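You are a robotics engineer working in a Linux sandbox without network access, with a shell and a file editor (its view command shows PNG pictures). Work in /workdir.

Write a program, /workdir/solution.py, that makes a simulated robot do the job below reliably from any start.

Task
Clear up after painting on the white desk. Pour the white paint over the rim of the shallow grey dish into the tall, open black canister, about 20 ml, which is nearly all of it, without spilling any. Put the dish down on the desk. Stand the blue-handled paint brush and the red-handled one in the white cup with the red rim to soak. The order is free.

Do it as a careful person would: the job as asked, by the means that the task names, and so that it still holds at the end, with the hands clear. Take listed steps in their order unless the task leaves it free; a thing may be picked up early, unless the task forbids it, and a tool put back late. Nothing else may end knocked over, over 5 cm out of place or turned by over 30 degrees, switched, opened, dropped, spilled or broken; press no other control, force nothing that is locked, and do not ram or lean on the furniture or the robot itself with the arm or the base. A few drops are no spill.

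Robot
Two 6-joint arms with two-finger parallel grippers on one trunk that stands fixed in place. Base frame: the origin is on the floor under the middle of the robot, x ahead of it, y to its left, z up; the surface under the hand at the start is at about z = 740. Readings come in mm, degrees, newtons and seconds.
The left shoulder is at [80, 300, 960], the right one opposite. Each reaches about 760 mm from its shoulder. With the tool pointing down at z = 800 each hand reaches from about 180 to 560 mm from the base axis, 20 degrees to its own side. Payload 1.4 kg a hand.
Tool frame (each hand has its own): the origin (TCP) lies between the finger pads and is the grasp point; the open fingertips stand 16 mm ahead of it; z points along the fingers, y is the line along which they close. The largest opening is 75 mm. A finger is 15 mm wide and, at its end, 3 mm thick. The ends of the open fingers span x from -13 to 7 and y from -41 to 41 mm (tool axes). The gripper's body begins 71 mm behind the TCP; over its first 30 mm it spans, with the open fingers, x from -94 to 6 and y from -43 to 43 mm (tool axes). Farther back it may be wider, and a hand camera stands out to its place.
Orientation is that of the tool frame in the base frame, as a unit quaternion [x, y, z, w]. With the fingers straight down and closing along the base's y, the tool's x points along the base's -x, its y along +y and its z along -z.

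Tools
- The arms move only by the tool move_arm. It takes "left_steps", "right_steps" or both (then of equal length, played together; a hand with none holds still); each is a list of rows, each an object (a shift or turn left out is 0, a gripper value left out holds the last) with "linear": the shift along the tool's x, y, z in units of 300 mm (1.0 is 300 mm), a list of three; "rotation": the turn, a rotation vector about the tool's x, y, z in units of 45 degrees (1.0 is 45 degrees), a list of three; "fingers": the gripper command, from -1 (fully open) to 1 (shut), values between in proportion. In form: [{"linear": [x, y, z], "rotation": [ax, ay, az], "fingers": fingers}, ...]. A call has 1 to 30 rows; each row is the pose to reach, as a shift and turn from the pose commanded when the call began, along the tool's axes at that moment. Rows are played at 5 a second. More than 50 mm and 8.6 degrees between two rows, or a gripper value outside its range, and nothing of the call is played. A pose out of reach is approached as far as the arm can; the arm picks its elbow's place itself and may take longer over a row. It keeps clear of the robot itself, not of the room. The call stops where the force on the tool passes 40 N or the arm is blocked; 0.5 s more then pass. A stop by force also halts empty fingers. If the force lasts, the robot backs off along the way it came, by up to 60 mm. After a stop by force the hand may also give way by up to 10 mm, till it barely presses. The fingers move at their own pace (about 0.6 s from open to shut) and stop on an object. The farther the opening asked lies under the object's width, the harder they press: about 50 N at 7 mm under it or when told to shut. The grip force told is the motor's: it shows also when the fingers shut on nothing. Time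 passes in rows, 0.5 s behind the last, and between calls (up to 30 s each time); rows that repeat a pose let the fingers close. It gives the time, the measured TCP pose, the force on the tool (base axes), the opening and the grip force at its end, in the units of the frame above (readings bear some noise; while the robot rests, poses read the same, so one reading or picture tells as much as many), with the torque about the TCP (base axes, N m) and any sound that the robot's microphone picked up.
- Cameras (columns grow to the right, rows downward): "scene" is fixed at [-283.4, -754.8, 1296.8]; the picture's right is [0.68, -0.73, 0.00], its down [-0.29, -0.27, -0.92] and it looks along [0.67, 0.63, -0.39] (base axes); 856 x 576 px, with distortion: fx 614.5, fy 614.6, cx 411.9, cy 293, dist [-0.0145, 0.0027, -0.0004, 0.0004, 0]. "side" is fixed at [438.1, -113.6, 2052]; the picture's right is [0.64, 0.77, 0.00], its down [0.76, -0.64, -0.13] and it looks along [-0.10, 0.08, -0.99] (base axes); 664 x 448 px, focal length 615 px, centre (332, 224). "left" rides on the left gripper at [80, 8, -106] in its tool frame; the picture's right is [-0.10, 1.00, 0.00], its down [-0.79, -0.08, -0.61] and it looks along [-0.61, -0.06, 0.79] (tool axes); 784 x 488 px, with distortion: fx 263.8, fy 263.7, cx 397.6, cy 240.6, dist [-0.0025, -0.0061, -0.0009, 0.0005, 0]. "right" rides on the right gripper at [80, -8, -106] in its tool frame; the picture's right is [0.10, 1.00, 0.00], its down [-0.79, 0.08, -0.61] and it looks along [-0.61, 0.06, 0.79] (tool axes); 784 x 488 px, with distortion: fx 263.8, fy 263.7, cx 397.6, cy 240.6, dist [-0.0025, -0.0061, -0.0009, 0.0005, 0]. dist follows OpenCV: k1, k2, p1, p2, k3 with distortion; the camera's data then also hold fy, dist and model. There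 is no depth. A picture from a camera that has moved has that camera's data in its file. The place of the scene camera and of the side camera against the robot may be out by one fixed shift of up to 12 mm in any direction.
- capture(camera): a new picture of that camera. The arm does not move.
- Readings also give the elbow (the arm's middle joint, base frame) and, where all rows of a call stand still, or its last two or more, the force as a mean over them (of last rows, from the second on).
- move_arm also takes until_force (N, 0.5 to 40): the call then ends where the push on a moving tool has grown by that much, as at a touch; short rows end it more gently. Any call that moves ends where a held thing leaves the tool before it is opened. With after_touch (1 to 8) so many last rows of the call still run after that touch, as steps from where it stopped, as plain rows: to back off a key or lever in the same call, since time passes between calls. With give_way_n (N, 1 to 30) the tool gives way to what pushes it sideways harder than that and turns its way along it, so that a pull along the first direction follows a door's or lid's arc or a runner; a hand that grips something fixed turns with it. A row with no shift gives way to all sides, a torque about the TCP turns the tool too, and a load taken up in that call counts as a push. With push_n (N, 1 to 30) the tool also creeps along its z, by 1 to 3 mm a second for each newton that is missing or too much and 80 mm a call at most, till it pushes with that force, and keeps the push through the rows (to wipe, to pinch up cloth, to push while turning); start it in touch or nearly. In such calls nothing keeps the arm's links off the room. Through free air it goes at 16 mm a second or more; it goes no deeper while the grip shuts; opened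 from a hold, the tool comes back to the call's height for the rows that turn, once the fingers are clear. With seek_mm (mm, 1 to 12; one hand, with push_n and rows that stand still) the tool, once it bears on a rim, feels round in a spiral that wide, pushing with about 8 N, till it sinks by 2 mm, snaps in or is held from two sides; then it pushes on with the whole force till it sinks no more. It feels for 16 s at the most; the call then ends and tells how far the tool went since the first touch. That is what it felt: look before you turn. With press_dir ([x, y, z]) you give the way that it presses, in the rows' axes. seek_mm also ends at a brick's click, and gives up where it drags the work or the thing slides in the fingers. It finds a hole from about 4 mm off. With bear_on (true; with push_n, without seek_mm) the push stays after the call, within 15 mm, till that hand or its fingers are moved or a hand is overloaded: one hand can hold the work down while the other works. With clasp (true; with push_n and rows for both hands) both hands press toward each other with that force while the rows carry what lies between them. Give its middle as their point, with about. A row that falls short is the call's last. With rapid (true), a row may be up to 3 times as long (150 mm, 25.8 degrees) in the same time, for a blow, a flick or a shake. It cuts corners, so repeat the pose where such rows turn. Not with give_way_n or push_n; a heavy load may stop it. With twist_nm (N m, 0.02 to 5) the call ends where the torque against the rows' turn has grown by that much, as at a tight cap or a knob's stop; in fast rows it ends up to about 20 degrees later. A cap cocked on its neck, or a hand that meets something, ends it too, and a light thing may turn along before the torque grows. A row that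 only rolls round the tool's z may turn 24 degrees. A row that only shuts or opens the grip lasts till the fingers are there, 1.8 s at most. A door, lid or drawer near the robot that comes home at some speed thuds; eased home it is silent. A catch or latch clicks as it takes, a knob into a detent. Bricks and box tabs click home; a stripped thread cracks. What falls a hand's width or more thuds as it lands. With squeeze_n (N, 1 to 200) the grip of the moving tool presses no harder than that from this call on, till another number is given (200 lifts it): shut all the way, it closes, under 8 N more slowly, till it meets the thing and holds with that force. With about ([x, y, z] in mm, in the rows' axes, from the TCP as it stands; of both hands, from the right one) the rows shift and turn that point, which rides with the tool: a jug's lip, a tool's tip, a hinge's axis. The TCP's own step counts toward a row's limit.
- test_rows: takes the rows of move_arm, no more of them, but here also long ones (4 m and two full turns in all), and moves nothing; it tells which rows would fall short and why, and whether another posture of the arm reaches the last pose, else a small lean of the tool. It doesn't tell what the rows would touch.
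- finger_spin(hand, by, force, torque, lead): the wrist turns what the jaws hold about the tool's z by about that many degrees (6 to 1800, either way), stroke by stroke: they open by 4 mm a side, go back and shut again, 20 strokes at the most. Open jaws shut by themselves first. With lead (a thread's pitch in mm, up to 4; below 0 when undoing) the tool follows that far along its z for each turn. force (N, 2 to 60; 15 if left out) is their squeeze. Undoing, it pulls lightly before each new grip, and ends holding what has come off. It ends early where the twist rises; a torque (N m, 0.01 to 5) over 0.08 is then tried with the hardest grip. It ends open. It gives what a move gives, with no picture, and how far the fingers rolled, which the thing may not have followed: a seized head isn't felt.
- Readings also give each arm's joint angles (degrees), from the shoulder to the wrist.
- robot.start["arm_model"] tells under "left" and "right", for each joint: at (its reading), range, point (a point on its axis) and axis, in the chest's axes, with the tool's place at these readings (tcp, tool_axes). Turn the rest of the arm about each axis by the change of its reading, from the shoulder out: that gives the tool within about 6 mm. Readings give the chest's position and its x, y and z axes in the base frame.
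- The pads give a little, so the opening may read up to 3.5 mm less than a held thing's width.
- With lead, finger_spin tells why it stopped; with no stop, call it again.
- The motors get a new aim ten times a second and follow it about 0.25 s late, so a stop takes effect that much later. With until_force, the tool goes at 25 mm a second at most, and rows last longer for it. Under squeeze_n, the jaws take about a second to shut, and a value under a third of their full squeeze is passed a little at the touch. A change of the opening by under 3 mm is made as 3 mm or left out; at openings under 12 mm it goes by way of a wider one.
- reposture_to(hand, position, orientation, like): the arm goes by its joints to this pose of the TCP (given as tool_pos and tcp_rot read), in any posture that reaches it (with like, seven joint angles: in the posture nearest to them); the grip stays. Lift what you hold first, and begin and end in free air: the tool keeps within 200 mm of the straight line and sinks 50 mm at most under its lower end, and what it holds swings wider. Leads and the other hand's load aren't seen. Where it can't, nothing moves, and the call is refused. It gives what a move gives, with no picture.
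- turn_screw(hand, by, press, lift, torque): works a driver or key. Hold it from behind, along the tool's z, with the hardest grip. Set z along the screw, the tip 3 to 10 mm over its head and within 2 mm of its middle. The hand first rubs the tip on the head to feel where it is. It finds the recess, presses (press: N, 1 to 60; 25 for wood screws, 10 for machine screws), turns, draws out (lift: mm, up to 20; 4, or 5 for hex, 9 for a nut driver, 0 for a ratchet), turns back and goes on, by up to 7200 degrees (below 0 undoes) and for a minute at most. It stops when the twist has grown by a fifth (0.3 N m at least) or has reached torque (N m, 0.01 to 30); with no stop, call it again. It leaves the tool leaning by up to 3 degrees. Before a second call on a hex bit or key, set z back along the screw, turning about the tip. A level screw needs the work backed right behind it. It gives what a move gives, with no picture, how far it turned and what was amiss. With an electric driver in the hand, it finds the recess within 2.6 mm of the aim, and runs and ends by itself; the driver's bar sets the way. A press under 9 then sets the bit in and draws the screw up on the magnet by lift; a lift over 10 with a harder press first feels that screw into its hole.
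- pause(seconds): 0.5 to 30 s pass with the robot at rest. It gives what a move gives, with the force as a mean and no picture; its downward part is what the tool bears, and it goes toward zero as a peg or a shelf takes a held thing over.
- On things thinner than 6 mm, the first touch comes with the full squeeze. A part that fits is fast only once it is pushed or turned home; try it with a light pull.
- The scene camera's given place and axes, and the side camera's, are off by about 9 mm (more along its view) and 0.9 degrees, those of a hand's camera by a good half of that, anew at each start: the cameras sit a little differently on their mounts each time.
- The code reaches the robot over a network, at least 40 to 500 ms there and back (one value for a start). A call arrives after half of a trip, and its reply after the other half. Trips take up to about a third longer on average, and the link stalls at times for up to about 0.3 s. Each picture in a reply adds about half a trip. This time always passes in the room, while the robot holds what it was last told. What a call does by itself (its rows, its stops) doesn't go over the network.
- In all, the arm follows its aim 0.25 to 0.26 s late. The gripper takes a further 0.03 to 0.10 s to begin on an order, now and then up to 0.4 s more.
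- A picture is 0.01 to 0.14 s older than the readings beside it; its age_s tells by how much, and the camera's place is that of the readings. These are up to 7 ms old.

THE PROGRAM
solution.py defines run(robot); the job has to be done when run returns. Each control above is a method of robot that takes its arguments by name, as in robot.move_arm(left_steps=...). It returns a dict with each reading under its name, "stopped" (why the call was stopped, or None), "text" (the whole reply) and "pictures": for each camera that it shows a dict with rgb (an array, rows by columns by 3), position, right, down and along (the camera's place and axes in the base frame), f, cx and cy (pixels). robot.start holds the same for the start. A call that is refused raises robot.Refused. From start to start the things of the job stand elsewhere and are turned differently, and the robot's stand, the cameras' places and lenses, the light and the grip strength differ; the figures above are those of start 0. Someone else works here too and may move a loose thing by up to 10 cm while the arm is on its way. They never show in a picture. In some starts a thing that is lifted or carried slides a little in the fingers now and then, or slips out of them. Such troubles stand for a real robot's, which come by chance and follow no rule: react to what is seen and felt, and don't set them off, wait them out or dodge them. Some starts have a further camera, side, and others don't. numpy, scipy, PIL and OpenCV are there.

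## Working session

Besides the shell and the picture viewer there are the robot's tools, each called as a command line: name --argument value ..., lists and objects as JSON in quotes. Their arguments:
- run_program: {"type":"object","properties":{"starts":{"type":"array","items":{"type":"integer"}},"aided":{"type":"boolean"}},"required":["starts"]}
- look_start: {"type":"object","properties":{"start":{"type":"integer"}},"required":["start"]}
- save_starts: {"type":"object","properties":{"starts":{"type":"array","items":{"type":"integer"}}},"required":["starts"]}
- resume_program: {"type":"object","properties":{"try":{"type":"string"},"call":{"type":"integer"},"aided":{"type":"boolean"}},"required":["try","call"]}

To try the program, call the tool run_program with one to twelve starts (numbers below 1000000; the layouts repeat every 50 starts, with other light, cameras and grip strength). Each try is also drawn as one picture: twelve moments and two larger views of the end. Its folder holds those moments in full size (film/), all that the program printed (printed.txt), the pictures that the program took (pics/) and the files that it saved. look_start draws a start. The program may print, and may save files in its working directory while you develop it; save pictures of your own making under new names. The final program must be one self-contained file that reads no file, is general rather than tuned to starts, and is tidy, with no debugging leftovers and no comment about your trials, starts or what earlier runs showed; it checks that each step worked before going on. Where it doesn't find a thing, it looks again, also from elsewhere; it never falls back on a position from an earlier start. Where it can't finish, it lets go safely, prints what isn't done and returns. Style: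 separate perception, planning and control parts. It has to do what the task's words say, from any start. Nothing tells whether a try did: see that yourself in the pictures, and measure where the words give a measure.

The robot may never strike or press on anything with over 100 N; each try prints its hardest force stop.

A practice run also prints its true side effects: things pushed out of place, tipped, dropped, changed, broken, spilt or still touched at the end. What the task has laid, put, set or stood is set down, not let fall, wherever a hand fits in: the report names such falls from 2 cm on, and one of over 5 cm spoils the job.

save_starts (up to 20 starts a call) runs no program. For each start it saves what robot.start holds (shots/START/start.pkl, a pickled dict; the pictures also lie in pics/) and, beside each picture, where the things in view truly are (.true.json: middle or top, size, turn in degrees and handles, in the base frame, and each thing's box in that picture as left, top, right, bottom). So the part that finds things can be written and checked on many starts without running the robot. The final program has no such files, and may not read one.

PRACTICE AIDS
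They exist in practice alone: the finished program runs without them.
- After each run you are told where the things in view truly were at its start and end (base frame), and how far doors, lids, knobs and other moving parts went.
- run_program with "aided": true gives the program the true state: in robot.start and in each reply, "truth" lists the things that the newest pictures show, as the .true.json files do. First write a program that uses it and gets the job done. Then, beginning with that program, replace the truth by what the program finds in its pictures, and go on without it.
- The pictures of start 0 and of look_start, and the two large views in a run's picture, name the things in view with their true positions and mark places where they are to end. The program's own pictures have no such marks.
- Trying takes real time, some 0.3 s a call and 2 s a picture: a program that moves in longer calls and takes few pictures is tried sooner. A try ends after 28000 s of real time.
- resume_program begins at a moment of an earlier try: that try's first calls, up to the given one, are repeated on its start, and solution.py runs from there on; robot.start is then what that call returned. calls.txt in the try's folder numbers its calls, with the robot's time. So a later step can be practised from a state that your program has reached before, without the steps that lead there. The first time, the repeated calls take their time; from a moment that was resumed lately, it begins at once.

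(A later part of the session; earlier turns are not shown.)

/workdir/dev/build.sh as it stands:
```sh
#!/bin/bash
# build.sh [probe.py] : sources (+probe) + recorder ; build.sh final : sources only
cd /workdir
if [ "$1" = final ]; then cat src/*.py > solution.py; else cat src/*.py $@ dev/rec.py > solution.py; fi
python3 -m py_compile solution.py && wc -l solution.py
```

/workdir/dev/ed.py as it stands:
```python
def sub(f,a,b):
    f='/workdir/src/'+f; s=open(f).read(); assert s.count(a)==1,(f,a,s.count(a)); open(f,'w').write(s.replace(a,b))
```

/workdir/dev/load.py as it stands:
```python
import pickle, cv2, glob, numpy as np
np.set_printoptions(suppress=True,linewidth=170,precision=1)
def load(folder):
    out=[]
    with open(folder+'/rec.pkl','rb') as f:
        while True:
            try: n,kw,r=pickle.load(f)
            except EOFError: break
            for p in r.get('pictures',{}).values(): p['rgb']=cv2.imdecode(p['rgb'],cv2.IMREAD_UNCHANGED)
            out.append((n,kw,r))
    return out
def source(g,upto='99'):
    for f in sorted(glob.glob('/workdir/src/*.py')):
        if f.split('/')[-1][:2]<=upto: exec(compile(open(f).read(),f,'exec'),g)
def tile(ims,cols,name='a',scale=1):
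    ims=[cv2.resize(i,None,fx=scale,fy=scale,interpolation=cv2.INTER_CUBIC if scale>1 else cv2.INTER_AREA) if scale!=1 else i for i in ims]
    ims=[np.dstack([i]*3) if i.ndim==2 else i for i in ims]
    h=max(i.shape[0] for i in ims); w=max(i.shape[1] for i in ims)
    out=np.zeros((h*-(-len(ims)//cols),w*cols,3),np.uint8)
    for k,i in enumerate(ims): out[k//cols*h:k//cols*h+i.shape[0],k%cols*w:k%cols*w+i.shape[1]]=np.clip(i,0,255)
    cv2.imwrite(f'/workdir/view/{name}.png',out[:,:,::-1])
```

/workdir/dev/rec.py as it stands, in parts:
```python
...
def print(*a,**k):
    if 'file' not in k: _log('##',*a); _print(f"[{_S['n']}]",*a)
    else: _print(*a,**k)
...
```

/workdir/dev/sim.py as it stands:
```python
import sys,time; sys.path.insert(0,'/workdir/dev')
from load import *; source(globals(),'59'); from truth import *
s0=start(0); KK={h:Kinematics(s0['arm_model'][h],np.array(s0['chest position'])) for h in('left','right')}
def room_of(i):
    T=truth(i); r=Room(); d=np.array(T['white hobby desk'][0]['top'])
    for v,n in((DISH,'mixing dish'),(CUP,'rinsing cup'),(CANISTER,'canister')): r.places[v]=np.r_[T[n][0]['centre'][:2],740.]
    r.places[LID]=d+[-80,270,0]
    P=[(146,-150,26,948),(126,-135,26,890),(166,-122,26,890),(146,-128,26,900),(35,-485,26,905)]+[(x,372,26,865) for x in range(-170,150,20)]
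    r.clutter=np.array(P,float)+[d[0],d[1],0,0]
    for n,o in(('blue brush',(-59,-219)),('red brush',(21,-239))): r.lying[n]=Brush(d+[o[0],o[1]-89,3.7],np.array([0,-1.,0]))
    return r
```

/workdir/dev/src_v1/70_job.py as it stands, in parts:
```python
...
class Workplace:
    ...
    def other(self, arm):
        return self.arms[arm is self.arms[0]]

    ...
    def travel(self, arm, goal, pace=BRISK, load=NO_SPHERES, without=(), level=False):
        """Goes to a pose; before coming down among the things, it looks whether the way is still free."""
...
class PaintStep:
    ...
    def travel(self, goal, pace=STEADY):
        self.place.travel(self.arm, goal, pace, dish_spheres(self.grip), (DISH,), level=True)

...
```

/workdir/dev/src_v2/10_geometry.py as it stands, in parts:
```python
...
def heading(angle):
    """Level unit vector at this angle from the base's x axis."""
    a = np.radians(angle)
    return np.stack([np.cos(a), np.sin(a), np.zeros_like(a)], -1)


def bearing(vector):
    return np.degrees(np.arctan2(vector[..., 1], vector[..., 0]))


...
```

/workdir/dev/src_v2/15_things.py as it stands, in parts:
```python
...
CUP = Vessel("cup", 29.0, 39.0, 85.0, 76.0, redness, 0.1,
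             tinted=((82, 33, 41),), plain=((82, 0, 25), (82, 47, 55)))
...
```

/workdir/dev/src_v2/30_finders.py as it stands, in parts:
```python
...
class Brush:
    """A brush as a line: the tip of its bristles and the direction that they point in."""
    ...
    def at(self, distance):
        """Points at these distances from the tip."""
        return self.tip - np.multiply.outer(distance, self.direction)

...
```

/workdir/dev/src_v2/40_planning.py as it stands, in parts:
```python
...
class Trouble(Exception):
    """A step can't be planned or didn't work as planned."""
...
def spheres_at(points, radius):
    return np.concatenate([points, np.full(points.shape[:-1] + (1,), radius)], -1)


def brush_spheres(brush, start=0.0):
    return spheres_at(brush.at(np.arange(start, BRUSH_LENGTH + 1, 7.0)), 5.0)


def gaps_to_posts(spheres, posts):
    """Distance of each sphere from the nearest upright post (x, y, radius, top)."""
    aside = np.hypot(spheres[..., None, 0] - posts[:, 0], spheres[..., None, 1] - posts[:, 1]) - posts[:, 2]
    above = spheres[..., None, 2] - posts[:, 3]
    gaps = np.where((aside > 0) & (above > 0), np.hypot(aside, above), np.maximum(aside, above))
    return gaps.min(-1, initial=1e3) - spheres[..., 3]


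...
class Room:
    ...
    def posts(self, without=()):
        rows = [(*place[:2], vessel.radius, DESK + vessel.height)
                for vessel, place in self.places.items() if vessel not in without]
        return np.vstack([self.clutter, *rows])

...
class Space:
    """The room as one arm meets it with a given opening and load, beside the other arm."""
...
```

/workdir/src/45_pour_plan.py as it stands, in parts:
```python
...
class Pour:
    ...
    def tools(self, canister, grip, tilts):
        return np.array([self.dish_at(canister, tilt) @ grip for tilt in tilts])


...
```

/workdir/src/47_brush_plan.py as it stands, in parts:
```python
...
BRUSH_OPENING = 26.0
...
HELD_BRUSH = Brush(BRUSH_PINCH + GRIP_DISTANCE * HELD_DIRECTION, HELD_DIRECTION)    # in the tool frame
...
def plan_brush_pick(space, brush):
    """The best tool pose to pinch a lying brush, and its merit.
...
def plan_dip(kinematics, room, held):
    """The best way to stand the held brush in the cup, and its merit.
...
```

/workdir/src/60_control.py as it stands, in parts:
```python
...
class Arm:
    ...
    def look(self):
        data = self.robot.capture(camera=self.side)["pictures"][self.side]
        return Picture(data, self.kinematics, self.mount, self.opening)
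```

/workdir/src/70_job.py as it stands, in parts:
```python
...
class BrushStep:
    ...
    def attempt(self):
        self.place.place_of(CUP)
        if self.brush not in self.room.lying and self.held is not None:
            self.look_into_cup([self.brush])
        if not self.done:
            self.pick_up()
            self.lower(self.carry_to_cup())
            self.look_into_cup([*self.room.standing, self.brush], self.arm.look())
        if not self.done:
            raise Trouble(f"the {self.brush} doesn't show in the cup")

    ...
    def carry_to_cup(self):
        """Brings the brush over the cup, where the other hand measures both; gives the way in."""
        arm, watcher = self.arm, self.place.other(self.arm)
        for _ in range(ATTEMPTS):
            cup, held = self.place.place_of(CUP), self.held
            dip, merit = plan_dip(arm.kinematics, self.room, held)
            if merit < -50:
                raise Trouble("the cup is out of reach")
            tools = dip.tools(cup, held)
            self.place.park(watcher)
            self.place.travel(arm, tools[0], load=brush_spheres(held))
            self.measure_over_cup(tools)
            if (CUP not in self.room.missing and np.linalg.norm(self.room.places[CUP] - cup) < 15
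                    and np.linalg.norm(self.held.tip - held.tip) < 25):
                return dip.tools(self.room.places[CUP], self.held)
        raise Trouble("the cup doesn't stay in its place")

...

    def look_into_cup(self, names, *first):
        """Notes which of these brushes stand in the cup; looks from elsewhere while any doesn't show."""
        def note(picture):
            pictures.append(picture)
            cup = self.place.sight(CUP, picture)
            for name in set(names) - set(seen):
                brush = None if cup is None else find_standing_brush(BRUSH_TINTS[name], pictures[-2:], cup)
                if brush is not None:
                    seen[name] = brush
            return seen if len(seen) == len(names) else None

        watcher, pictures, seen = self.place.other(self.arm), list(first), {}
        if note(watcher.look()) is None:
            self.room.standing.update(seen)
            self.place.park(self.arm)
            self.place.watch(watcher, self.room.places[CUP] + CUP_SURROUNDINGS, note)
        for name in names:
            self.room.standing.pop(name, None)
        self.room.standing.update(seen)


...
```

```bash
cd /workdir/dev; python3 - <<'E'
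from ed import sub
sub('70_job.py','self.look_into_cup([*self.room.standing, self.brush], self.arm.look())','self.look_into_cup([*self.room.standing, self.brush])')
sub('70_job.py','def look_into_cup(self, names, *first):','def look_into_cup(self, names):')
sub('70_job.py','self.place.other(self.arm), list(first), {}','self.place.other(self.arm), [self.arm.look()], {}')
sub('70_job.py','''            self.place.travel(arm, tools[0], load=brush_spheres(held))
''','''            self.place.travel(arm, tools[0], load=brush_spheres(held))
            if not arm.holding:
                raise Trouble(f"the {self.brush} slipped out")
''')
E
cat > v13.py <<'E'
from sim import *
rng=np.random.default_rng(int(sys.argv[1])); res=[]
def free(r,p): return gaps_to_posts(spheres_at(p,5.),r.posts())>0
print(KK['right'].limits)
for i in range(int(sys.argv[1]),50,2):
    r=room_of(i); dips={h:plan_dip(KK[h],r,HELD_BRUSH)[1]>-50 for h in KK}
    for _ in range(4):
        for _ in range(99):
            b0=r.lying[rng.choice(list(r.lying))].at(89.); s=rng.uniform(0,1); m=b0+s*(r.places[CUP]-b0)*(1,1,0)+rng.normal(0,40,3)*(1,1,0); d=heading(rng.uniform(0,360)); b=Brush(m+89*d,d)
            if all(free(r,p) for p in b.at(np.arange(0,179,15.))): break
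        ps=[plan_brush_pick(Space(KK[h],r,BRUSH_OPENING),b) for h in KK if dips[h]]
        T,mm=max(ps,key=lambda p:p[1]); res.append((mm>-50,abs(np.degrees(np.arcsin(T[2,1])))))
        if mm<-50: print(b.at(120.)[:2].round(),round(bearing(d)),round(mm),end='; ')
res=np.array(res); print('\nok',res[:,0].mean(),'bank<=10',(res[:,0]*(res[:,1]<11)).mean())
E
(python3 v13.py 0 > /tmp/a.txt &  python3 v13.py 1 > /tmp/b.txt; wait); cat /tmp/a.txt; tail -2 /tmp/b.txt
```

```text
[[-148.   173. ]
 [ -88.   118. ]
 [ -11.8  161.2]
 [ -74.2  101.8]
 [ -88.    88. ]
 [-118.   118. ]]
[ 500. -240.] 24 -131; [ 388. -275.] 4 -158; [ 724. -102.] -158 -451; [ 589. -255.] -7 -143; [608. -63.] -148 -185; [576.   4.] -143 -136; [556.  92.] -44 -131; [506. -85.] 158 -99; [593. -34.] -148 -159; [ 518. -177.] 34 -126; [ 573. -165.] -110 -117; [ 592. -263.] -142 -137; [ 526. -204.] -152 -107; [ 561. -210.] -164 -135; [ 605. -220.] 154 -121; [ 578. -185.] -14 -110; [ 623. -150.] 42 -116; [641. -35.] 178 -270; [585.  -1.] -8 -122; [ 667. -177.] 169 -247; [ 624. -112.] 12 -154; [650.  10.] 162 -258; [666.  22.] 9 -166; [ 481. -132.] -162 -110; [ 538. -214.] -141 -128; [ 527. -141.] -159 -124; 
ok 0.74 bank<=10 0.58
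[624.   8.] 152 -179; [537. -58.] 45 -120; [717.  -8.] 130 -291; [669. -70.] 139 -186; [ 526. -214.] -5 -133; [748.  33.] -115 -316; [637. -87.] 175 -225; [658. -16.] 119 -166; [622.  91.] -12 -150; [604. -29.] -171 -215; [495. -68.] -106 -113; [ 587. -100.] -121 -141; [619. -40.] -114 -143; [ 763. -112.] -173 -517; [ 660. -302.] -152 -189; 
ok 0.85 bank<=10 0.7
```

```bash
cd /workdir; dev/build.sh
```

```text
1912 solution.py
```

run_program --starts '[39,41,42,43,44,45,46,47,48,105,156,203]'

```text
start 39: the program ran to its end; ended at 293 s after 166 calls; force stops 0; side effects: none; picture: runs/024_start39/film.png
truly, at the start (base frame, mm): mixing dish middle [595.0, 91.0, 748.0], turned -96.0 degrees; canister middle [680.0, 212.0, 820.0], turned -86.0 degrees; white hobby desk top [560.0, 0.0, 740.0], turned -180.0 degrees; paint brush middle [501.0, -219.0, 743.0], turned 180.0 degrees; rinsing cup middle [662.0, -38.0, 783.0], turned 96.0 degrees; paint brush middle [581.0, -239.0, 743.0], turned -180.0 degrees; canister lid middle [480.0, 270.0, 751.0], turned -180.0 degrees; paper sheet middle [500.0, 458.0, 862.0], its own corners [[681.0, 475.0, 862.0], [424.0, 623.0, 861.0], [319.0, 441.0, 859.0], [576.0, 294.0, 851.0]], 100% lying open; shoe box lid middle [554.0, 474.0, 861.0], turned to -0.0 degrees (shut 0.0, open 125.0); shoe box middle [554.0, 474.0, 799.0], turned -180.0 degrees; bag clip middle [637.0, -390.0, 749.0], turned 165.0 degrees; bag clip jaw middle [635.0, -402.0, 749.0], turned to -0.0 degrees (shut 0.0, open 32.0); soda bottle middle [595.0, -515.0, 852.0], turned -165.0 degrees; lid middle [595.0, -515.0, 959.0], turned -165.0 degrees; glue cap middle [706.0, -150.0, 928.0], turned -162.0 degrees; glue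 bottle middle [706.0, -150.0, 826.0], turned -162.0 degrees
truly, at the end (base frame, mm): mixing dish middle [597.0, 91.0, 748.0], turned -87.0 degrees; canister middle [680.0, 212.0, 820.0], turned -86.0 degrees; white hobby desk top [560.0, 0.0, 740.0], turned -180.0 degrees; paint brush middle [683.0, -26.0, 817.0], turned 143.0 degrees; rinsing cup middle [662.0, -38.0, 783.0], turned 97.0 degrees; paint brush middle [687.0, -32.0, 818.0], turned 129.0 degrees; paper sheet middle [500.0, 458.0, 862.0], its own corners [[681.0, 475.0, 862.0], [424.0, 623.0, 861.0], [319.0, 441.0, 859.0], [576.0, 294.0, 851.0]], 100% lying open; shoe box lid middle [554.0, 474.0, 861.0], turned to -0.0 degrees (shut 0.0, open 125.0); canister lid middle [480.0, 270.0, 751.0], turned -180.0 degrees; lid middle [595.0, -515.0, 959.0], turned -165.0 degrees; shoe box middle [554.0, 474.0, 799.0], turned -180.0 degrees; soda bottle middle [595.0, -515.0, 852.0], turned -165.0 degrees; bag clip jaw middle [635.0, -402.0, 749.0], turned to -0.0 degrees (shut 0.0, open 32.0); bag clip middle [637.0, -390.0, 749.0], turned 165.0 degrees; glue cap middle [706.0, -150.0, 928.0], turned -162.0 degrees
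truly, parts that move: shoe box lid turns from 0 (shut) to 125 (open) degrees: -0 at the start, -0 to -0 on the way, -0 at the end; bag clip jaw turns from 0 (shut) to 32 (open) degrees: -0 at the start, -0 to -0 on the way, -0 at the end; printer nozzle heat knob turns from 0 (shut) to 280 (open) degrees: 0 at the start, 0 to 0 on the way, 0 at the end
calls 166 t 292.6 cpu 30

start 41: the program ran to its end; ended at 304 s after 167 calls; force stops 0; side effects: none; picture: runs/024_start41/film.png
truly, at the start (base frame, mm): mixing dish middle [377.0, 34.0, 748.0], turned 168.0 degrees; canister middle [509.0, 104.0, 820.0], turned 12.0 degrees; white hobby desk top [460.0, -50.0, 740.0], turned -180.0 degrees; paint brush middle [401.0, -269.0, 743.0], turned 180.0 degrees; rinsing cup middle [550.0, -50.0, 783.0], turned 105.0 degrees; paint brush middle [481.0, -289.0, 743.0], turned -180.0 degrees; paper sheet middle [400.0, 408.0, 862.0], its own corners [[581.0, 425.0, 862.0], [324.0, 573.0, 861.0], [219.0, 391.0, 859.0], [476.0, 244.0, 851.0]], 100% lying open; shoe box lid middle [454.0, 424.0, 861.0], turned to -0.0 degrees (shut 0.0, open 125.0); canister lid middle [380.0, 220.0, 751.0], turned -180.0 degrees; shoe box middle [454.0, 424.0, 799.0], turned -180.0 degrees; glue cap middle [606.0, -200.0, 928.0], turned -162.0 degrees; bag clip middle [537.0, -440.0, 749.0], turned 165.0 degrees; glue bottle middle [606.0, -200.0, 826.0], turned -162.0 degrees; bag clip jaw middle [535.0, -452.0, 749.0], turned to -0.0 degrees (shut 0.0, open 32.0); paper note middle [614.0, -387.0, 741.0], its own corners [[657.0, -342.0, 740.0], [558.0, -359.0, 740.0], [571.0, -433.0, 740.0], [670.0, -415.0, 740.0]], 100% lying open; soda bottle middle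 [495.0, -565.0, 852.0], turned -165.0 degrees
truly, at the end (base frame, mm): mixing dish middle [377.0, 34.0, 748.0], turned 174.0 degrees; canister middle [509.0, 104.0, 820.0], turned 12.0 degrees; white hobby desk top [460.0, -50.0, 740.0], turned -180.0 degrees; paint brush middle [571.0, -37.0, 817.0], turned 143.0 degrees; rinsing cup middle [550.0, -50.0, 783.0], turned 105.0 degrees; paint brush middle [576.0, -60.0, 821.0], turned 169.0 degrees; paper sheet middle [400.0, 408.0, 862.0], its own corners [[581.0, 425.0, 862.0], [324.0, 573.0, 861.0], [219.0, 391.0, 859.0], [476.0, 244.0, 851.0]], 100% lying open; shoe box lid middle [454.0, 424.0, 861.0], turned to -0.0 degrees (shut 0.0, open 125.0); lid middle [495.0, -565.0, 959.0], turned -165.0 degrees; shoe box middle [454.0, 424.0, 799.0], turned -180.0 degrees; canister lid middle [380.0, 220.0, 751.0], turned -180.0 degrees; glue cap middle [606.0, -200.0, 928.0], turned -162.0 degrees; soda bottle middle [495.0, -565.0, 852.0], turned -165.0 degrees; bag clip middle [537.0, -440.0, 749.0], turned 165.0 degrees; bag clip jaw middle [535.0, -452.0, 749.0], turned to -0.0 degrees (shut 0.0, open 32.0); glue bottle middle [606.0, -200.0, 826.0], turned -162.0 degrees
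truly, parts that move: shoe box lid turns from 0 (shut) to 125 (open) degrees: -0 at the start, -0 to -0 on the way, -0 at the end; bag clip jaw turns from 0 (shut) to 32 (open) degrees: -0 at the start, -0 to -0 on the way, -0 at the end
calls 167 t 304.0 cpu 33

start 42: the program ran to its end; ended at 288 s after 173 calls; force stops 0; side effects: none; picture: runs/024_start42/film.png
truly, at the start (base frame, mm): mixing dish middle [582.0, -41.0, 748.0], turned -76.0 degrees; canister middle [683.0, 222.0, 820.0], turned -13.0 degrees; white hobby desk top [560.0, 0.0, 740.0], turned -180.0 degrees; paint brush middle [501.0, -219.0, 743.0], turned 180.0 degrees; rinsing cup middle [634.0, 90.0, 783.0], turned -116.0 degrees; paint brush middle [581.0, -239.0, 743.0], turned -180.0 degrees; canister lid middle [480.0, 270.0, 751.0], turned -180.0 degrees; paper sheet middle [500.0, 458.0, 862.0], its own corners [[681.0, 475.0, 862.0], [424.0, 623.0, 861.0], [319.0, 441.0, 859.0], [576.0, 294.0, 851.0]], 100% lying open; shoe box lid middle [554.0, 474.0, 861.0], turned to -0.0 degrees (shut 0.0, open 125.0); shoe box middle [554.0, 474.0, 799.0], turned -180.0 degrees; bag clip middle [637.0, -390.0, 749.0], turned 165.0 degrees; bag clip jaw middle [635.0, -402.0, 749.0], turned to -0.0 degrees (shut 0.0, open 32.0); soda bottle middle [595.0, -515.0, 852.0], turned -165.0 degrees; lid middle [595.0, -515.0, 959.0], turned -165.0 degrees; glue cap middle [706.0, -150.0, 928.0], turned -162.0 degrees; glue bottle middle [706.0, -150.0, 826.0], turned -162.0 degrees
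truly, at the end (base frame, mm): mixing dish middle [587.0, -41.0, 748.0], turned -72.0 degrees; canister middle [683.0, 222.0, 820.0], turned -13.0 degrees; white hobby desk top [560.0, 0.0, 740.0], turned -180.0 degrees; paint brush middle [644.0, 113.0, 817.0], turned 137.0 degrees; rinsing cup middle [634.0, 90.0, 783.0], turned -116.0 degrees; paint brush middle [634.0, 115.0, 818.0], turned 160.0 degrees; paper sheet middle [500.0, 458.0, 862.0], its own corners [[681.0, 475.0, 862.0], [424.0, 623.0, 861.0], [319.0, 441.0, 859.0], [576.0, 294.0, 851.0]], 100% lying open; shoe box lid middle [554.0, 474.0, 861.0], turned to -0.0 degrees (shut 0.0, open 125.0); canister lid middle [480.0, 270.0, 751.0], turned -180.0 degrees; lid middle [595.0, -515.0, 959.0], turned -165.0 degrees; shoe box middle [554.0, 474.0, 799.0], turned -180.0 degrees; soda bottle middle [595.0, -515.0, 852.0], turned -165.0 degrees; bag clip jaw middle [635.0, -402.0, 749.0], turned to -0.0 degrees (shut 0.0, open 32.0); bag clip middle [637.0, -390.0, 749.0], turned 165.0 degrees; glue cap middle [706.0, -150.0, 928.0], turned -162.0 degrees
truly, parts that move: shoe box lid turns from 0 (shut) to 125 (open) degrees: -0 at the start, -0 to -0 on the way, -0 at the end; bag clip jaw turns from 0 (shut) to 32 (open) degrees: -0 at the start, -0 to -0 on the way, -0 at the end; printer nozzle heat knob turns from 0 (shut) to 280 (open) degrees: 0 at the start, 0 to 0 on the way, 0 at the end; printer power switch turns from 0 (shut) to 44 (open) degrees: -0 at the start, -0 to -0 on the way, -0 at the end
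calls 173 t 288.0 cpu 30

start 43: the program ran to its end; ended at 332 s after 170 calls; force stops 0; side effects: none; picture: runs/024_start43/film.png
truly, at the start (base frame, mm): mixing dish middle [389.0, 60.0, 748.0], turned -49.0 degrees; canister middle [542.0, 159.0, 820.0], turned 6.0 degrees; white hobby desk top [460.0, 0.0, 740.0], turned -180.0 degrees; paint brush middle [401.0, -219.0, 743.0], turned 180.0 degrees; rinsing cup middle [541.0, 31.0, 783.0], turned 37.0 degrees; paint brush middle [481.0, -239.0, 743.0], turned -180.0 degrees; canister lid middle [380.0, 270.0, 751.0], turned -180.0 degrees; paper sheet middle [400.0, 458.0, 862.0], its own corners [[581.0, 475.0, 862.0], [324.0, 623.0, 861.0], [219.0, 441.0, 859.0], [476.0, 294.0, 851.0]], 100% lying open; shoe box lid middle [454.0, 474.0, 861.0], turned to -0.0 degrees (shut 0.0, open 125.0); shoe box middle [454.0, 474.0, 799.0], turned -180.0 degrees; bag clip middle [537.0, -390.0, 749.0], turned 165.0 degrees; soda bottle middle [495.0, -515.0, 852.0], turned -165.0 degrees; lid middle [495.0, -515.0, 959.0], turned -165.0 degrees; glue cap middle [606.0, -150.0, 928.0], turned -162.0 degrees; paper note middle [614.0, -337.0, 741.0], its own corners [[657.0, -292.0, 740.0], [558.0, -309.0, 740.0], [571.0, -383.0, 740.0], [670.0, -365.0, 740.0]], 100% lying open; glue bottle middle [606.0, -150.0, 826.0], turned -162.0 degrees
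truly, at the end (base frame, mm): mixing dish middle [391.0, 58.0, 748.0], turned -44.0 degrees; canister middle [542.0, 159.0, 820.0], turned 7.0 degrees; white hobby desk top [460.0, 0.0, 740.0], turned -180.0 degrees; paint brush middle [563.0, 41.0, 817.0], turned -77.0 degrees; rinsing cup middle [541.0, 31.0, 783.0], turned 37.0 degrees; paint brush middle [560.0, 47.0, 817.0], turned -139.0 degrees; paper sheet middle [400.0, 458.0, 862.0], its own corners [[581.0, 475.0, 862.0], [324.0, 623.0, 861.0], [219.0, 441.0, 859.0], [476.0, 294.0, 851.0]], 100% lying open; shoe box lid middle [454.0, 474.0, 861.0], turned to -0.0 degrees (shut 0.0, open 125.0); lid middle [495.0, -515.0, 959.0], turned -165.0 degrees; canister lid middle [380.0, 270.0, 751.0], turned -180.0 degrees; soda bottle middle [495.0, -515.0, 852.0], turned -165.0 degrees; shoe box middle [454.0, 474.0, 799.0], turned -180.0 degrees; bag clip middle [537.0, -390.0, 749.0], turned 165.0 degrees; bag clip jaw middle [535.0, -402.0, 749.0], turned to -0.0 degrees (shut 0.0, open 32.0); glue cap middle [606.0, -150.0, 928.0], turned -162.0 degrees; glue bottle middle [606.0, -150.0, 826.0], turned -162.0 degrees
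truly, parts that move: shoe box lid turns from 0 (shut) to 125 (open) degrees: -0 at the start, -0 to -0 on the way, -0 at the end; bag clip jaw turns from 0 (shut) to 32 (open) degrees: -0 at the start, -0 to -0 on the way, -0 at the end; printer power switch turns from 0 (shut) to 44 (open) degrees: -0 at the start, -0 to -0 on the way, -0 at the end
calls 170 t 332.2 cpu 33

start 44: the program ran to its end; ended at 341 s after 166 calls; force stops 0; side effects: none; picture: runs/024_start44/film.png
truly, at the start (base frame, mm): mixing dish middle [392.0, 49.0, 748.0], turned 175.0 degrees; canister middle [552.0, 129.0, 820.0], turned -49.0 degrees; white hobby desk top [460.0, 0.0, 740.0], turned -180.0 degrees; paint brush middle [401.0, -219.0, 743.0], turned 180.0 degrees; rinsing cup middle [523.0, -35.0, 783.0], turned 175.0 degrees; paint brush middle [481.0, -239.0, 743.0], turned -180.0 degrees; canister lid middle [380.0, 270.0, 751.0], turned -180.0 degrees; paper sheet middle [400.0, 458.0, 862.0], its own corners [[581.0, 475.0, 862.0], [324.0, 623.0, 861.0], [219.0, 441.0, 859.0], [476.0, 294.0, 851.0]], 100% lying open; shoe box lid middle [454.0, 474.0, 861.0], turned to -0.0 degrees (shut 0.0, open 125.0); shoe box middle [454.0, 474.0, 799.0], turned -180.0 degrees; bag clip middle [537.0, -390.0, 749.0], turned 165.0 degrees; bag clip jaw middle [535.0, -402.0, 749.0], turned to -0.0 degrees (shut 0.0, open 32.0); soda bottle middle [495.0, -515.0, 852.0], turned -165.0 degrees; lid middle [495.0, -515.0, 959.0], turned -165.0 degrees; glue cap middle [606.0, -150.0, 928.0], turned -162.0 degrees; paper note middle [614.0, -337.0, 741.0], its own corners [[657.0, -292.0, 740.0], [558.0, -309.0, 740.0], [571.0, -383.0, 740.0],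 [670.0, -365.0, 740.0]], 100% lying open
truly, at the end (base frame, mm): mixing dish middle [393.0, 49.0, 748.0], turned -180.0 degrees; canister middle [552.0, 129.0, 820.0], turned -48.0 degrees; white hobby desk top [460.0, 0.0, 740.0], turned -180.0 degrees; paint brush middle [544.0, -23.0, 817.0], turned 96.0 degrees; rinsing cup middle [523.0, -35.0, 783.0], turned 175.0 degrees; paint brush middle [550.0, -37.0, 820.0], turned 170.0 degrees; paper sheet middle [400.0, 458.0, 862.0], its own corners [[581.0, 475.0, 862.0], [324.0, 623.0, 861.0], [219.0, 441.0, 859.0], [476.0, 294.0, 851.0]], 100% lying open; shoe box lid middle [454.0, 474.0, 861.0], turned to -0.0 degrees (shut 0.0, open 125.0); lid middle [495.0, -515.0, 959.0], turned -165.0 degrees; canister lid middle [380.0, 270.0, 751.0], turned -180.0 degrees; soda bottle middle [495.0, -515.0, 852.0], turned -165.0 degrees; shoe box middle [454.0, 474.0, 799.0], turned -180.0 degrees; glue cap middle [606.0, -150.0, 928.0], turned -162.0 degrees; bag clip middle [537.0, -390.0, 749.0], turned 165.0 degrees; bag clip jaw middle [535.0, -402.0, 749.0], turned to -0.0 degrees (shut 0.0, open 32.0); glue bottle middle [606.0, -150.0, 826.0], turned -162.0 degrees
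truly, parts that move: shoe box lid turns from 0 (shut) to 125 (open) degrees: -0 at the start, -0 to -0 on the way, -0 at the end; bag clip jaw turns from 0 (shut) to 32 (open) degrees: -0 at the start, -0 to -0 on the way, -0 at the end; printer power switch turns from 0 (shut) to 44 (open) degrees: -0 at the start, -0 to -0 on the way, -0 at the end
calls 166 t 341.2 cpu 33

start 45: the program ran to its end; ended at 286 s after 173 calls; force stops 0; side effects: none; picture: runs/024_start45/film.png
truly, at the start (base frame, mm): mixing dish middle [519.0, 6.0, 748.0], turned 172.0 degrees; canister middle [593.0, 177.0, 820.0], turned -9.0 degrees; white hobby desk top [510.0, 0.0, 740.0], turned -180.0 degrees; paint brush middle [451.0, -219.0, 743.0], turned 180.0 degrees; rinsing cup middle [634.0, -11.0, 783.0], turned -5.0 degrees; paint brush middle [531.0, -239.0, 743.0], turned -180.0 degrees; canister lid middle [430.0, 270.0, 751.0], turned -180.0 degrees; paper sheet middle [450.0, 458.0, 862.0], its own corners [[631.0, 475.0, 862.0], [374.0, 623.0, 861.0], [269.0, 441.0, 859.0], [526.0, 294.0, 851.0]], 100% lying open; shoe box lid middle [504.0, 474.0, 861.0], turned to -0.0 degrees (shut 0.0, open 125.0); shoe box middle [504.0, 474.0, 799.0], turned -180.0 degrees; bag clip middle [587.0, -390.0, 749.0], turned 165.0 degrees; bag clip jaw middle [585.0, -402.0, 749.0], turned to -0.0 degrees (shut 0.0, open 32.0); soda bottle middle [545.0, -515.0, 852.0], turned -165.0 degrees; lid middle [545.0, -515.0, 959.0], turned -165.0 degrees; glue cap middle [656.0, -150.0, 928.0], turned -162.0 degrees; paper note middle [664.0, -337.0, 741.0], its own corners [[707.0, -292.0, 740.0], [608.0, -309.0, 740.0], [621.0, -383.0, 740.0], [720.0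, -365.0, 740.0]], 100% lying open
truly, at the end (base frame, mm): mixing dish middle [521.0, 5.0, 748.0], turned 171.0 degrees; canister middle [593.0, 177.0, 820.0], turned -9.0 degrees; white hobby desk top [510.0, 0.0, 740.0], turned -180.0 degrees; paint brush middle [656.0, 0.0, 817.0], turned -142.0 degrees; rinsing cup middle [634.0, -11.0, 783.0], turned -5.0 degrees; paint brush middle [659.0, -7.0, 818.0], turned -172.0 degrees; paper sheet middle [450.0, 458.0, 862.0], its own corners [[631.0, 475.0, 862.0], [374.0, 623.0, 861.0], [269.0, 441.0, 859.0], [526.0, 294.0, 851.0]], 100% lying open; shoe box lid middle [504.0, 474.0, 861.0], turned to -0.0 degrees (shut 0.0, open 125.0); lid middle [545.0, -515.0, 959.0], turned -165.0 degrees; canister lid middle [430.0, 270.0, 751.0], turned -180.0 degrees; shoe box middle [504.0, 474.0, 799.0], turned -180.0 degrees; soda bottle middle [545.0, -515.0, 852.0], turned -165.0 degrees; bag clip jaw middle [585.0, -402.0, 749.0], turned to -0.0 degrees (shut 0.0, open 32.0); bag clip middle [587.0, -390.0, 749.0], turned 165.0 degrees; glue cap middle [656.0, -150.0, 928.0], turned -162.0 degrees; glue bottle middle [656.0, -150.0, 826.0], turned -162.0 degrees
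truly, parts that move: shoe box lid turns from 0 (shut) to 125 (open) degrees: -0 at the start, -0 to -0 on the way, -0 at the end; bag clip jaw turns from 0 (shut) to 32 (open) degrees: -0 at the start, -0 to -0 on the way, -0 at the end; printer nozzle heat knob turns from 0 (shut) to 280 (open) degrees: 0 at the start, 0 to 0 on the way, 0 at the end; printer power switch turns from 0 (shut) to 44 (open) degrees: -0 at the start, -0 to -0 on the way, -0 at the end
calls 173 t 286.4 cpu 32

start 46: the program ran to its end; ended at 302 s after 164 calls; force stops 0; side effects: none; picture: runs/024_start46/film.png
truly, at the start (base frame, mm): mixing dish middle [359.0, 84.0, 748.0], turned -79.0 degrees; canister middle [600.0, 138.0, 820.0], turned 141.0 degrees; white hobby desk top [460.0, -50.0, 740.0], turned -180.0 degrees; paint brush middle [401.0, -269.0, 743.0], turned 180.0 degrees; rinsing cup middle [574.0, -14.0, 783.0], turned -114.0 degrees; paint brush middle [481.0, -289.0, 743.0], turned -180.0 degrees; paper sheet middle [400.0, 408.0, 862.0], its own corners [[581.0, 425.0, 862.0], [324.0, 573.0, 861.0], [219.0, 391.0, 859.0], [476.0, 244.0, 851.0]], 100% lying open; shoe box lid middle [454.0, 424.0, 861.0], turned to -0.0 degrees (shut 0.0, open 125.0); canister lid middle [380.0, 220.0, 751.0], turned -180.0 degrees; shoe box middle [454.0, 424.0, 799.0], turned -180.0 degrees; glue cap middle [606.0, -200.0, 928.0], turned -162.0 degrees; bag clip middle [537.0, -440.0, 749.0], turned 165.0 degrees; glue bottle middle [606.0, -200.0, 826.0], turned -162.0 degrees; bag clip jaw middle [535.0, -452.0, 749.0], turned to -0.0 degrees (shut 0.0, open 32.0); paper note middle [614.0, -387.0, 741.0], its own corners [[657.0, -342.0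, 740.0], [558.0, -359.0, 740.0], [571.0, -433.0, 740.0], [670.0, -415.0, 740.0]], 100% lying open; soda bottle middle [495.0, -565.0, 852.0], turned -165.0 degrees
truly, at the end (base frame, mm): mixing dish middle [361.0, 81.0, 748.0], turned -89.0 degrees; canister middle [600.0, 138.0, 820.0], turned 141.0 degrees; white hobby desk top [460.0, -50.0, 740.0], turned -180.0 degrees; paint brush middle [593.0, 2.0, 817.0], turned 17.0 degrees; rinsing cup middle [574.0, -14.0, 783.0], turned -114.0 degrees; paint brush middle [598.0, -5.0, 818.0], turned 99.0 degrees; paper sheet middle [400.0, 408.0, 862.0], its own corners [[581.0, 425.0, 862.0], [324.0, 573.0, 861.0], [219.0, 391.0, 859.0], [476.0, 244.0, 851.0]], 100% lying open; shoe box lid middle [454.0, 424.0, 861.0], turned to -0.0 degrees (shut 0.0, open 125.0); lid middle [495.0, -565.0, 959.0], turned -165.0 degrees; shoe box middle [454.0, 424.0, 799.0], turned -180.0 degrees; canister lid middle [380.0, 220.0, 751.0], turned -180.0 degrees; glue cap middle [606.0, -200.0, 928.0], turned -162.0 degrees; soda bottle middle [495.0, -565.0, 852.0], turned -165.0 degrees; bag clip middle [537.0, -440.0, 749.0], turned 165.0 degrees; bag clip jaw middle [535.0, -452.0, 749.0], turned to -0.0 degrees (shut 0.0, open 32.0); glue bottle middle [606.0, -200.0, 826.0], turned -162.0 degrees
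truly, parts that move: shoe box lid turns from 0 (shut) to 125 (open) degrees: -0 at the start, -0 to -0 on the way, -0 at the end; bag clip jaw turns from 0 (shut) to 32 (open) degrees: -0 at the start, -0 to -0 on the way, -0 at the end
calls 164 t 301.6 cpu 33

start 47: the program ran to its end; ended at 337 s after 205 calls; force stops 0; side effects: none; picture: runs/024_start47/film.png
truly, at the start (base frame, mm): mixing dish middle [458.0, -53.0, 748.0], turned -9.0 degrees; canister middle [638.0, 232.0, 820.0], turned 165.0 degrees; white hobby desk top [510.0, 0.0, 740.0], turned -180.0 degrees; paint brush middle [451.0, -219.0, 743.0], turned 180.0 degrees; rinsing cup middle [599.0, -6.0, 783.0], turned -172.0 degrees; paint brush middle [531.0, -239.0, 743.0], turned -180.0 degrees; canister lid middle [430.0, 270.0, 751.0], turned -180.0 degrees; paper sheet middle [450.0, 458.0, 862.0], its own corners [[631.0, 475.0, 862.0], [374.0, 623.0, 861.0], [269.0, 441.0, 859.0], [526.0, 294.0, 851.0]], 100% lying open; shoe box lid middle [504.0, 474.0, 861.0], turned to -0.0 degrees (shut 0.0, open 125.0); shoe box middle [504.0, 474.0, 799.0], turned -180.0 degrees; bag clip middle [587.0, -390.0, 749.0], turned 165.0 degrees; bag clip jaw middle [585.0, -402.0, 749.0], turned to -0.0 degrees (shut 0.0, open 32.0); soda bottle middle [545.0, -515.0, 852.0], turned -165.0 degrees; lid middle [545.0, -515.0, 959.0], turned -165.0 degrees; glue cap middle [656.0, -150.0, 928.0], turned -162.0 degrees; paper note middle [664.0, -337.0, 741.0], its own corners [[707.0, -292.0, 740.0], [608.0, -309.0, 740.0], [621.0, -383.0, 740.0], [720.0, -365.0, 740.0]], 100% lying open
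truly, at the end (base frame, mm): mixing dish middle [460.0, -35.0, 748.0], turned -16.0 degrees; canister middle [638.0, 232.0, 820.0], turned 165.0 degrees; white hobby desk top [510.0, 0.0, 740.0], turned -180.0 degrees; paint brush middle [619.0, 8.0, 817.0], turned -148.0 degrees; rinsing cup middle [599.0, -6.0, 783.0], turned -172.0 degrees; paint brush middle [623.0, -1.0, 818.0], turned 154.0 degrees; paper sheet middle [450.0, 458.0, 862.0], its own corners [[631.0, 475.0, 862.0], [374.0, 623.0, 861.0], [269.0, 441.0, 859.0], [526.0, 294.0, 851.0]], 100% lying open; shoe box lid middle [504.0, 474.0, 861.0], turned to -0.0 degrees (shut 0.0, open 125.0); lid middle [545.0, -515.0, 959.0], turned -165.0 degrees; canister lid middle [430.0, 270.0, 751.0], turned -180.0 degrees; shoe box middle [504.0, 474.0, 799.0], turned -180.0 degrees; soda bottle middle [545.0, -515.0, 852.0], turned -165.0 degrees; bag clip jaw middle [585.0, -402.0, 749.0], turned to -0.0 degrees (shut 0.0, open 32.0); bag clip middle [587.0, -390.0, 749.0], turned 165.0 degrees; glue cap middle [656.0, -150.0, 928.0], turned -162.0 degrees; glue bottle middle [656.0, -150.0, 826.0], turned -162.0 degrees
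truly, parts that move: shoe box lid turns from 0 (shut) to 125 (open) degrees: -0 at the start, -0 to -0 on the way, -0 at the end; bag clip jaw turns from 0 (shut) to 32 (open) degrees: -0 at the start, -0 to -0 on the way, -0 at the end; printer nozzle heat knob turns from 0 (shut) to 280 (open) degrees: 0 at the start, 0 to 0 on the way, 0 at the end
[52] attempt failed: Trouble('the left arm was stopped (stopped in row 10 (left hand): the held thing left the tool; the commanded 
[56] attempt failed: Trouble("the dish isn't where it was")
calls 205 t 337.2 cpu 41

start 48: the program ran to its end; ended at 279 s after 168 calls; force stops 0; side effects: none; picture: runs/024_start48/film.png
truly, at the start (base frame, mm): mixing dish middle [423.0, 78.0, 748.0], turned -30.0 degrees; canister middle [583.0, 158.0, 820.0], turned -162.0 degrees; white hobby desk top [510.0, -50.0, 740.0], turned -180.0 degrees; paint brush middle [451.0, -269.0, 743.0], turned 180.0 degrees; rinsing cup middle [533.0, -91.0, 783.0], turned -10.0 degrees; paint brush middle [531.0, -289.0, 743.0], turned -180.0 degrees; paper sheet middle [450.0, 408.0, 862.0], its own corners [[631.0, 425.0, 862.0], [374.0, 573.0, 861.0], [269.0, 391.0, 859.0], [526.0, 244.0, 851.0]], 100% lying open; canister lid middle [430.0, 220.0, 751.0], turned -180.0 degrees; shoe box lid middle [504.0, 424.0, 861.0], turned to -0.0 degrees (shut 0.0, open 125.0); shoe box middle [504.0, 424.0, 799.0], turned -180.0 degrees; bag clip middle [587.0, -440.0, 749.0], turned 165.0 degrees; bag clip jaw middle [585.0, -452.0, 749.0], turned to -0.0 degrees (shut 0.0, open 32.0); glue cap middle [656.0, -200.0, 928.0], turned -162.0 degrees; glue bottle middle [656.0, -200.0, 826.0], turned -162.0 degrees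; soda bottle middle [545.0, -565.0, 852.0], turned -165.0 degrees; lid middle [545.0, -565.0, 959.0], turned -165.0 degrees
truly, at the end (base frame, mm): mixing dish middle [425.0, 79.0, 748.0], turned -31.0 degrees; canister middle [583.0, 158.0, 820.0], turned -162.0 degrees; white hobby desk top [510.0, -50.0, 740.0], turned -180.0 degrees; paint brush middle [557.0, -85.0, 817.0], turned 165.0 degrees; rinsing cup middle [533.0, -91.0, 783.0], turned -10.0 degrees; paint brush middle [555.0, -78.0, 818.0], turned 169.0 degrees; paper sheet middle [450.0, 408.0, 862.0], its own corners [[631.0, 425.0, 862.0], [374.0, 573.0, 861.0], [269.0, 391.0, 859.0], [526.0, 244.0, 851.0]], 100% lying open; shoe box lid middle [504.0, 424.0, 861.0], turned to -0.0 degrees (shut 0.0, open 125.0); canister lid middle [430.0, 220.0, 751.0], turned -180.0 degrees; shoe box middle [504.0, 424.0, 799.0], turned -180.0 degrees; lid middle [545.0, -565.0, 959.0], turned -165.0 degrees; glue cap middle [656.0, -200.0, 928.0], turned -162.0 degrees; soda bottle middle [545.0, -565.0, 852.0], turned -165.0 degrees; bag clip middle [587.0, -440.0, 749.0], turned 165.0 degrees; bag clip jaw middle [585.0, -452.0, 749.0], turned to -0.0 degrees (shut 0.0, open 32.0); glue bottle middle [656.0, -200.0, 826.0], turned -162.0 degrees
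truly, parts that move: shoe box lid turns from 0 (shut) to 125 (open) degrees: -0 at the start, -0 to -0 on the way, -0 at the end; bag clip jaw turns from 0 (shut) to 32 (open) degrees: -0 at the start, -0 to -0 on the way, -0 at the end
calls 168 t 278.5 cpu 32

start 105: the program ran to its end; ended at 322 s after 163 calls; force stops 0; side effects: none; picture: runs/024_start105/film.png
truly, at the start (base frame, mm): mixing dish middle [489.0, 53.0, 748.0], turned 64.0 degrees; canister middle [700.0, 185.0, 820.0], turned -158.0 degrees; white hobby desk top [560.0, 0.0, 740.0], turned -180.0 degrees; paint brush middle [501.0, -219.0, 743.0], turned 180.0 degrees; rinsing cup middle [627.0, -4.0, 783.0], turned -88.0 degrees; paint brush middle [581.0, -239.0, 743.0], turned -180.0 degrees; canister lid middle [480.0, 270.0, 751.0], turned -180.0 degrees; paper sheet middle [500.0, 458.0, 862.0], its own corners [[681.0, 475.0, 862.0], [424.0, 623.0, 861.0], [319.0, 441.0, 859.0], [576.0, 294.0, 851.0]], 100% lying open; shoe box lid middle [554.0, 474.0, 861.0], turned to -0.0 degrees (shut 0.0, open 125.0); shoe box middle [554.0, 474.0, 799.0], turned -180.0 degrees; bag clip middle [637.0, -390.0, 749.0], turned 165.0 degrees; bag clip jaw middle [635.0, -402.0, 749.0], turned to -0.0 degrees (shut 0.0, open 32.0); soda bottle middle [595.0, -515.0, 852.0], turned -165.0 degrees; lid middle [595.0, -515.0, 959.0], turned -165.0 degrees; glue cap middle [706.0, -150.0, 928.0], turned -162.0 degrees; glue bottle middle [706.0, -150.0, 826.0], turned -162.0 degrees
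truly, at the end (base frame, mm): mixing dish middle [489.0, 52.0, 748.0], turned 55.0 degrees; canister middle [700.0, 185.0, 820.0], turned -158.0 degrees; white hobby desk top [560.0, 0.0, 740.0], turned -180.0 degrees; paint brush middle [648.0, 8.0, 817.0], turned 162.0 degrees; rinsing cup middle [627.0, -4.0, 783.0], turned -88.0 degrees; paint brush middle [654.0, -9.0, 820.0], turned -167.0 degrees; paper sheet middle [500.0, 458.0, 862.0], its own corners [[681.0, 475.0, 862.0], [424.0, 623.0, 861.0], [319.0, 441.0, 859.0], [576.0, 294.0, 851.0]], 100% lying open; shoe box lid middle [554.0, 474.0, 861.0], turned to -0.0 degrees (shut 0.0, open 125.0); canister lid middle [480.0, 270.0, 751.0], turned -180.0 degrees; lid middle [595.0, -515.0, 959.0], turned -165.0 degrees; shoe box middle [554.0, 474.0, 799.0], turned -180.0 degrees; soda bottle middle [595.0, -515.0, 852.0], turned -165.0 degrees; bag clip jaw middle [635.0, -402.0, 749.0], turned to -0.0 degrees (shut 0.0, open 32.0); bag clip middle [637.0, -390.0, 749.0], turned 165.0 degrees; glue cap middle [706.0, -150.0, 928.0], turned -162.0 degrees
truly, parts that move: shoe box lid turns from 0 (shut) to 125 (open) degrees: -0 at the start, -0 to -0 on the way, -0 at the end; bag clip jaw turns from 0 (shut) to 32 (open) degrees: -0 at the start, -0 to -0 on the way, -0 at the end; printer nozzle heat knob turns from 0 (shut) to 280 (open) degrees: 0 at the start, 0 to 0 on the way, 0 at the end; printer power switch turns from 0 (shut) to 44 (open) degrees: -0 at the start, -0 to -0 on the way, -0 at the end
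calls 163 t 322.0 cpu 31

start 156: the program ran to its end; ended at 364 s after 173 calls; force stops 0; side effects: spilled 2 ml, and the words allow no drop; picture: runs/024_start156/film.png
truly, at the start (base frame, mm): mixing dish middle [594.0, -43.0, 748.0], turned -6.0 degrees; canister middle [675.0, 173.0, 820.0], turned 139.0 degrees; white hobby desk top [560.0, -50.0, 740.0], turned -180.0 degrees; paint brush middle [501.0, -269.0, 743.0], turned 180.0 degrees; rinsing cup middle [706.0, -32.0, 783.0], turned 100.0 degrees; paint brush middle [581.0, -289.0, 743.0], turned -180.0 degrees; paper sheet middle [500.0, 408.0, 862.0], its own corners [[681.0, 425.0, 862.0], [424.0, 573.0, 861.0], [319.0, 391.0, 859.0], [576.0, 244.0, 851.0]], 100% lying open; canister lid middle [480.0, 220.0, 751.0], turned -180.0 degrees; shoe box lid middle [554.0, 424.0, 861.0], turned to -0.0 degrees (shut 0.0, open 125.0); shoe box middle [554.0, 424.0, 799.0], turned -180.0 degrees; bag clip middle [637.0, -440.0, 749.0], turned 165.0 degrees; bag clip jaw middle [635.0, -452.0, 749.0], turned to -0.0 degrees (shut 0.0, open 32.0); glue cap middle [706.0, -200.0, 928.0], turned -162.0 degrees; glue bottle middle [706.0, -200.0, 826.0], turned -162.0 degrees; soda bottle middle [595.0, -565.0, 852.0], turned -165.0 degrees; lid middle [595.0, -565.0, 959.0], turned -165.0 degrees
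truly, at the end (base frame, mm): mixing dish middle [595.0, -45.0, 748.0], turned -10.0 degrees; canister middle [675.0, 173.0, 820.0], turned 139.0 degrees; white hobby desk top [560.0, -50.0, 740.0], turned -180.0 degrees; paint brush middle [729.0, -23.0, 817.0], turned 108.0 degrees; rinsing cup middle [706.0, -32.0, 783.0], turned 100.0 degrees; paint brush middle [726.0, -16.0, 818.0], turned -69.0 degrees; paper sheet middle [500.0, 408.0, 862.0], its own corners [[681.0, 425.0, 862.0], [424.0, 573.0, 861.0], [319.0, 391.0, 859.0], [576.0, 244.0, 851.0]], 100% lying open; shoe box lid middle [554.0, 424.0, 861.0], turned to -0.0 degrees (shut 0.0, open 125.0); canister lid middle [480.0, 220.0, 751.0], turned -180.0 degrees; shoe box middle [554.0, 424.0, 799.0], turned -180.0 degrees; lid middle [595.0, -565.0, 959.0], turned -165.0 degrees; soda bottle middle [595.0, -565.0, 852.0], turned -165.0 degrees; glue cap middle [706.0, -200.0, 928.0], turned -162.0 degrees; bag clip middle [637.0, -440.0, 749.0], turned 165.0 degrees; bag clip jaw middle [635.0, -452.0, 749.0], turned to -0.0 degrees (shut 0.0, open 32.0); glue bottle middle [706.0, -200.0, 826.0], turned -162.0 degrees
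truly, parts that move: shoe box lid turns from 0 (shut) to 125 (open) degrees: -0 at the start, -0 to -0 on the way, -0 at the end; bag clip jaw turns from 0 (shut) to 32 (open) degrees: -0 at the start, -0 to -0 on the way, -0 at the end
calls 173 t 363.4 cpu 31

start 203: the program ran to its end; ended at 300 s after 167 calls; force stops 0; side effects: none; picture: runs/024_start203/film.png
truly, at the start (base frame, mm): mixing dish middle [499.0, 45.0, 748.0], turned -108.0 degrees; canister middle [603.0, 209.0, 820.0], turned 128.0 degrees; white hobby desk top [510.0, 0.0, 740.0], turned -180.0 degrees; paint brush middle [451.0, -219.0, 743.0], turned 180.0 degrees; rinsing cup middle [627.0, 25.0, 783.0], turned -69.0 degrees; paint brush middle [531.0, -239.0, 743.0], turned -180.0 degrees; canister lid middle [430.0, 270.0, 751.0], turned -180.0 degrees; paper sheet middle [450.0, 458.0, 862.0], its own corners [[631.0, 475.0, 862.0], [374.0, 623.0, 861.0], [269.0, 441.0, 859.0], [526.0, 294.0, 851.0]], 100% lying open; shoe box lid middle [504.0, 474.0, 861.0], turned to -0.0 degrees (shut 0.0, open 125.0); shoe box middle [504.0, 474.0, 799.0], turned -180.0 degrees; bag clip middle [587.0, -390.0, 749.0], turned 165.0 degrees; bag clip jaw middle [585.0, -402.0, 749.0], turned to -0.0 degrees (shut 0.0, open 32.0); soda bottle middle [545.0, -515.0, 852.0], turned -165.0 degrees; lid middle [545.0, -515.0, 959.0], turned -165.0 degrees; glue cap middle [656.0, -150.0, 928.0], turned -162.0 degrees; paper note middle [664.0, -337.0, 741.0], its own corners [[707.0, -292.0, 740.0], [608.0, -309.0, 740.0], [621.0, -383.0, 740.0], [720.0, -365.0, 740.0]], 100% lying open
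truly, at the end (base frame, mm): mixing dish middle [500.0, 41.0, 748.0], turned -115.0 degrees; canister middle [603.0, 209.0, 820.0], turned 128.0 degrees; white hobby desk top [510.0, 0.0, 740.0], turned -180.0 degrees; paint brush middle [648.0, 36.0, 817.0], turned 172.0 degrees; rinsing cup middle [627.0, 25.0, 783.0], turned -69.0 degrees; paint brush middle [645.0, 43.0, 818.0], turned 165.0 degrees; paper sheet middle [450.0, 458.0, 862.0], its own corners [[631.0, 475.0, 862.0], [374.0, 623.0, 861.0], [269.0, 441.0, 859.0], [526.0, 294.0, 851.0]], 100% lying open; shoe box lid middle [504.0, 474.0, 861.0], turned to -0.0 degrees (shut 0.0, open 125.0); lid middle [545.0, -515.0, 959.0], turned -165.0 degrees; canister lid middle [430.0, 270.0, 751.0], turned -180.0 degrees; shoe box middle [504.0, 474.0, 799.0], turned -180.0 degrees; soda bottle middle [545.0, -515.0, 852.0], turned -165.0 degrees; bag clip jaw middle [585.0, -402.0, 749.0], turned to -0.0 degrees (shut 0.0, open 32.0); bag clip middle [587.0, -390.0, 749.0], turned 165.0 degrees; glue cap middle [656.0, -150.0, 928.0], turned -162.0 degrees; glue bottle middle [656.0, -150.0, 826.0], turned -162.0 degrees
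truly, parts that move: shoe box lid turns from 0 (shut) to 125 (open) degrees: -0 at the start, -0 to -0 on the way, -0 at the end; bag clip jaw turns from 0 (shut) to 32 (open) degrees: -0 at the start, -0 to -0 on the way, -0 at the end; printer nozzle heat knob turns from 0 (shut) to 280 (open) degrees: 0 at the start, 0 to 0 on the way, 0 at the end; printer power switch turns from 0 (shut) to 44 (open) degrees: -0 at the start, -0 to -0 on the way, -0 at the end
calls 167 t 299.6 cpu 33
```

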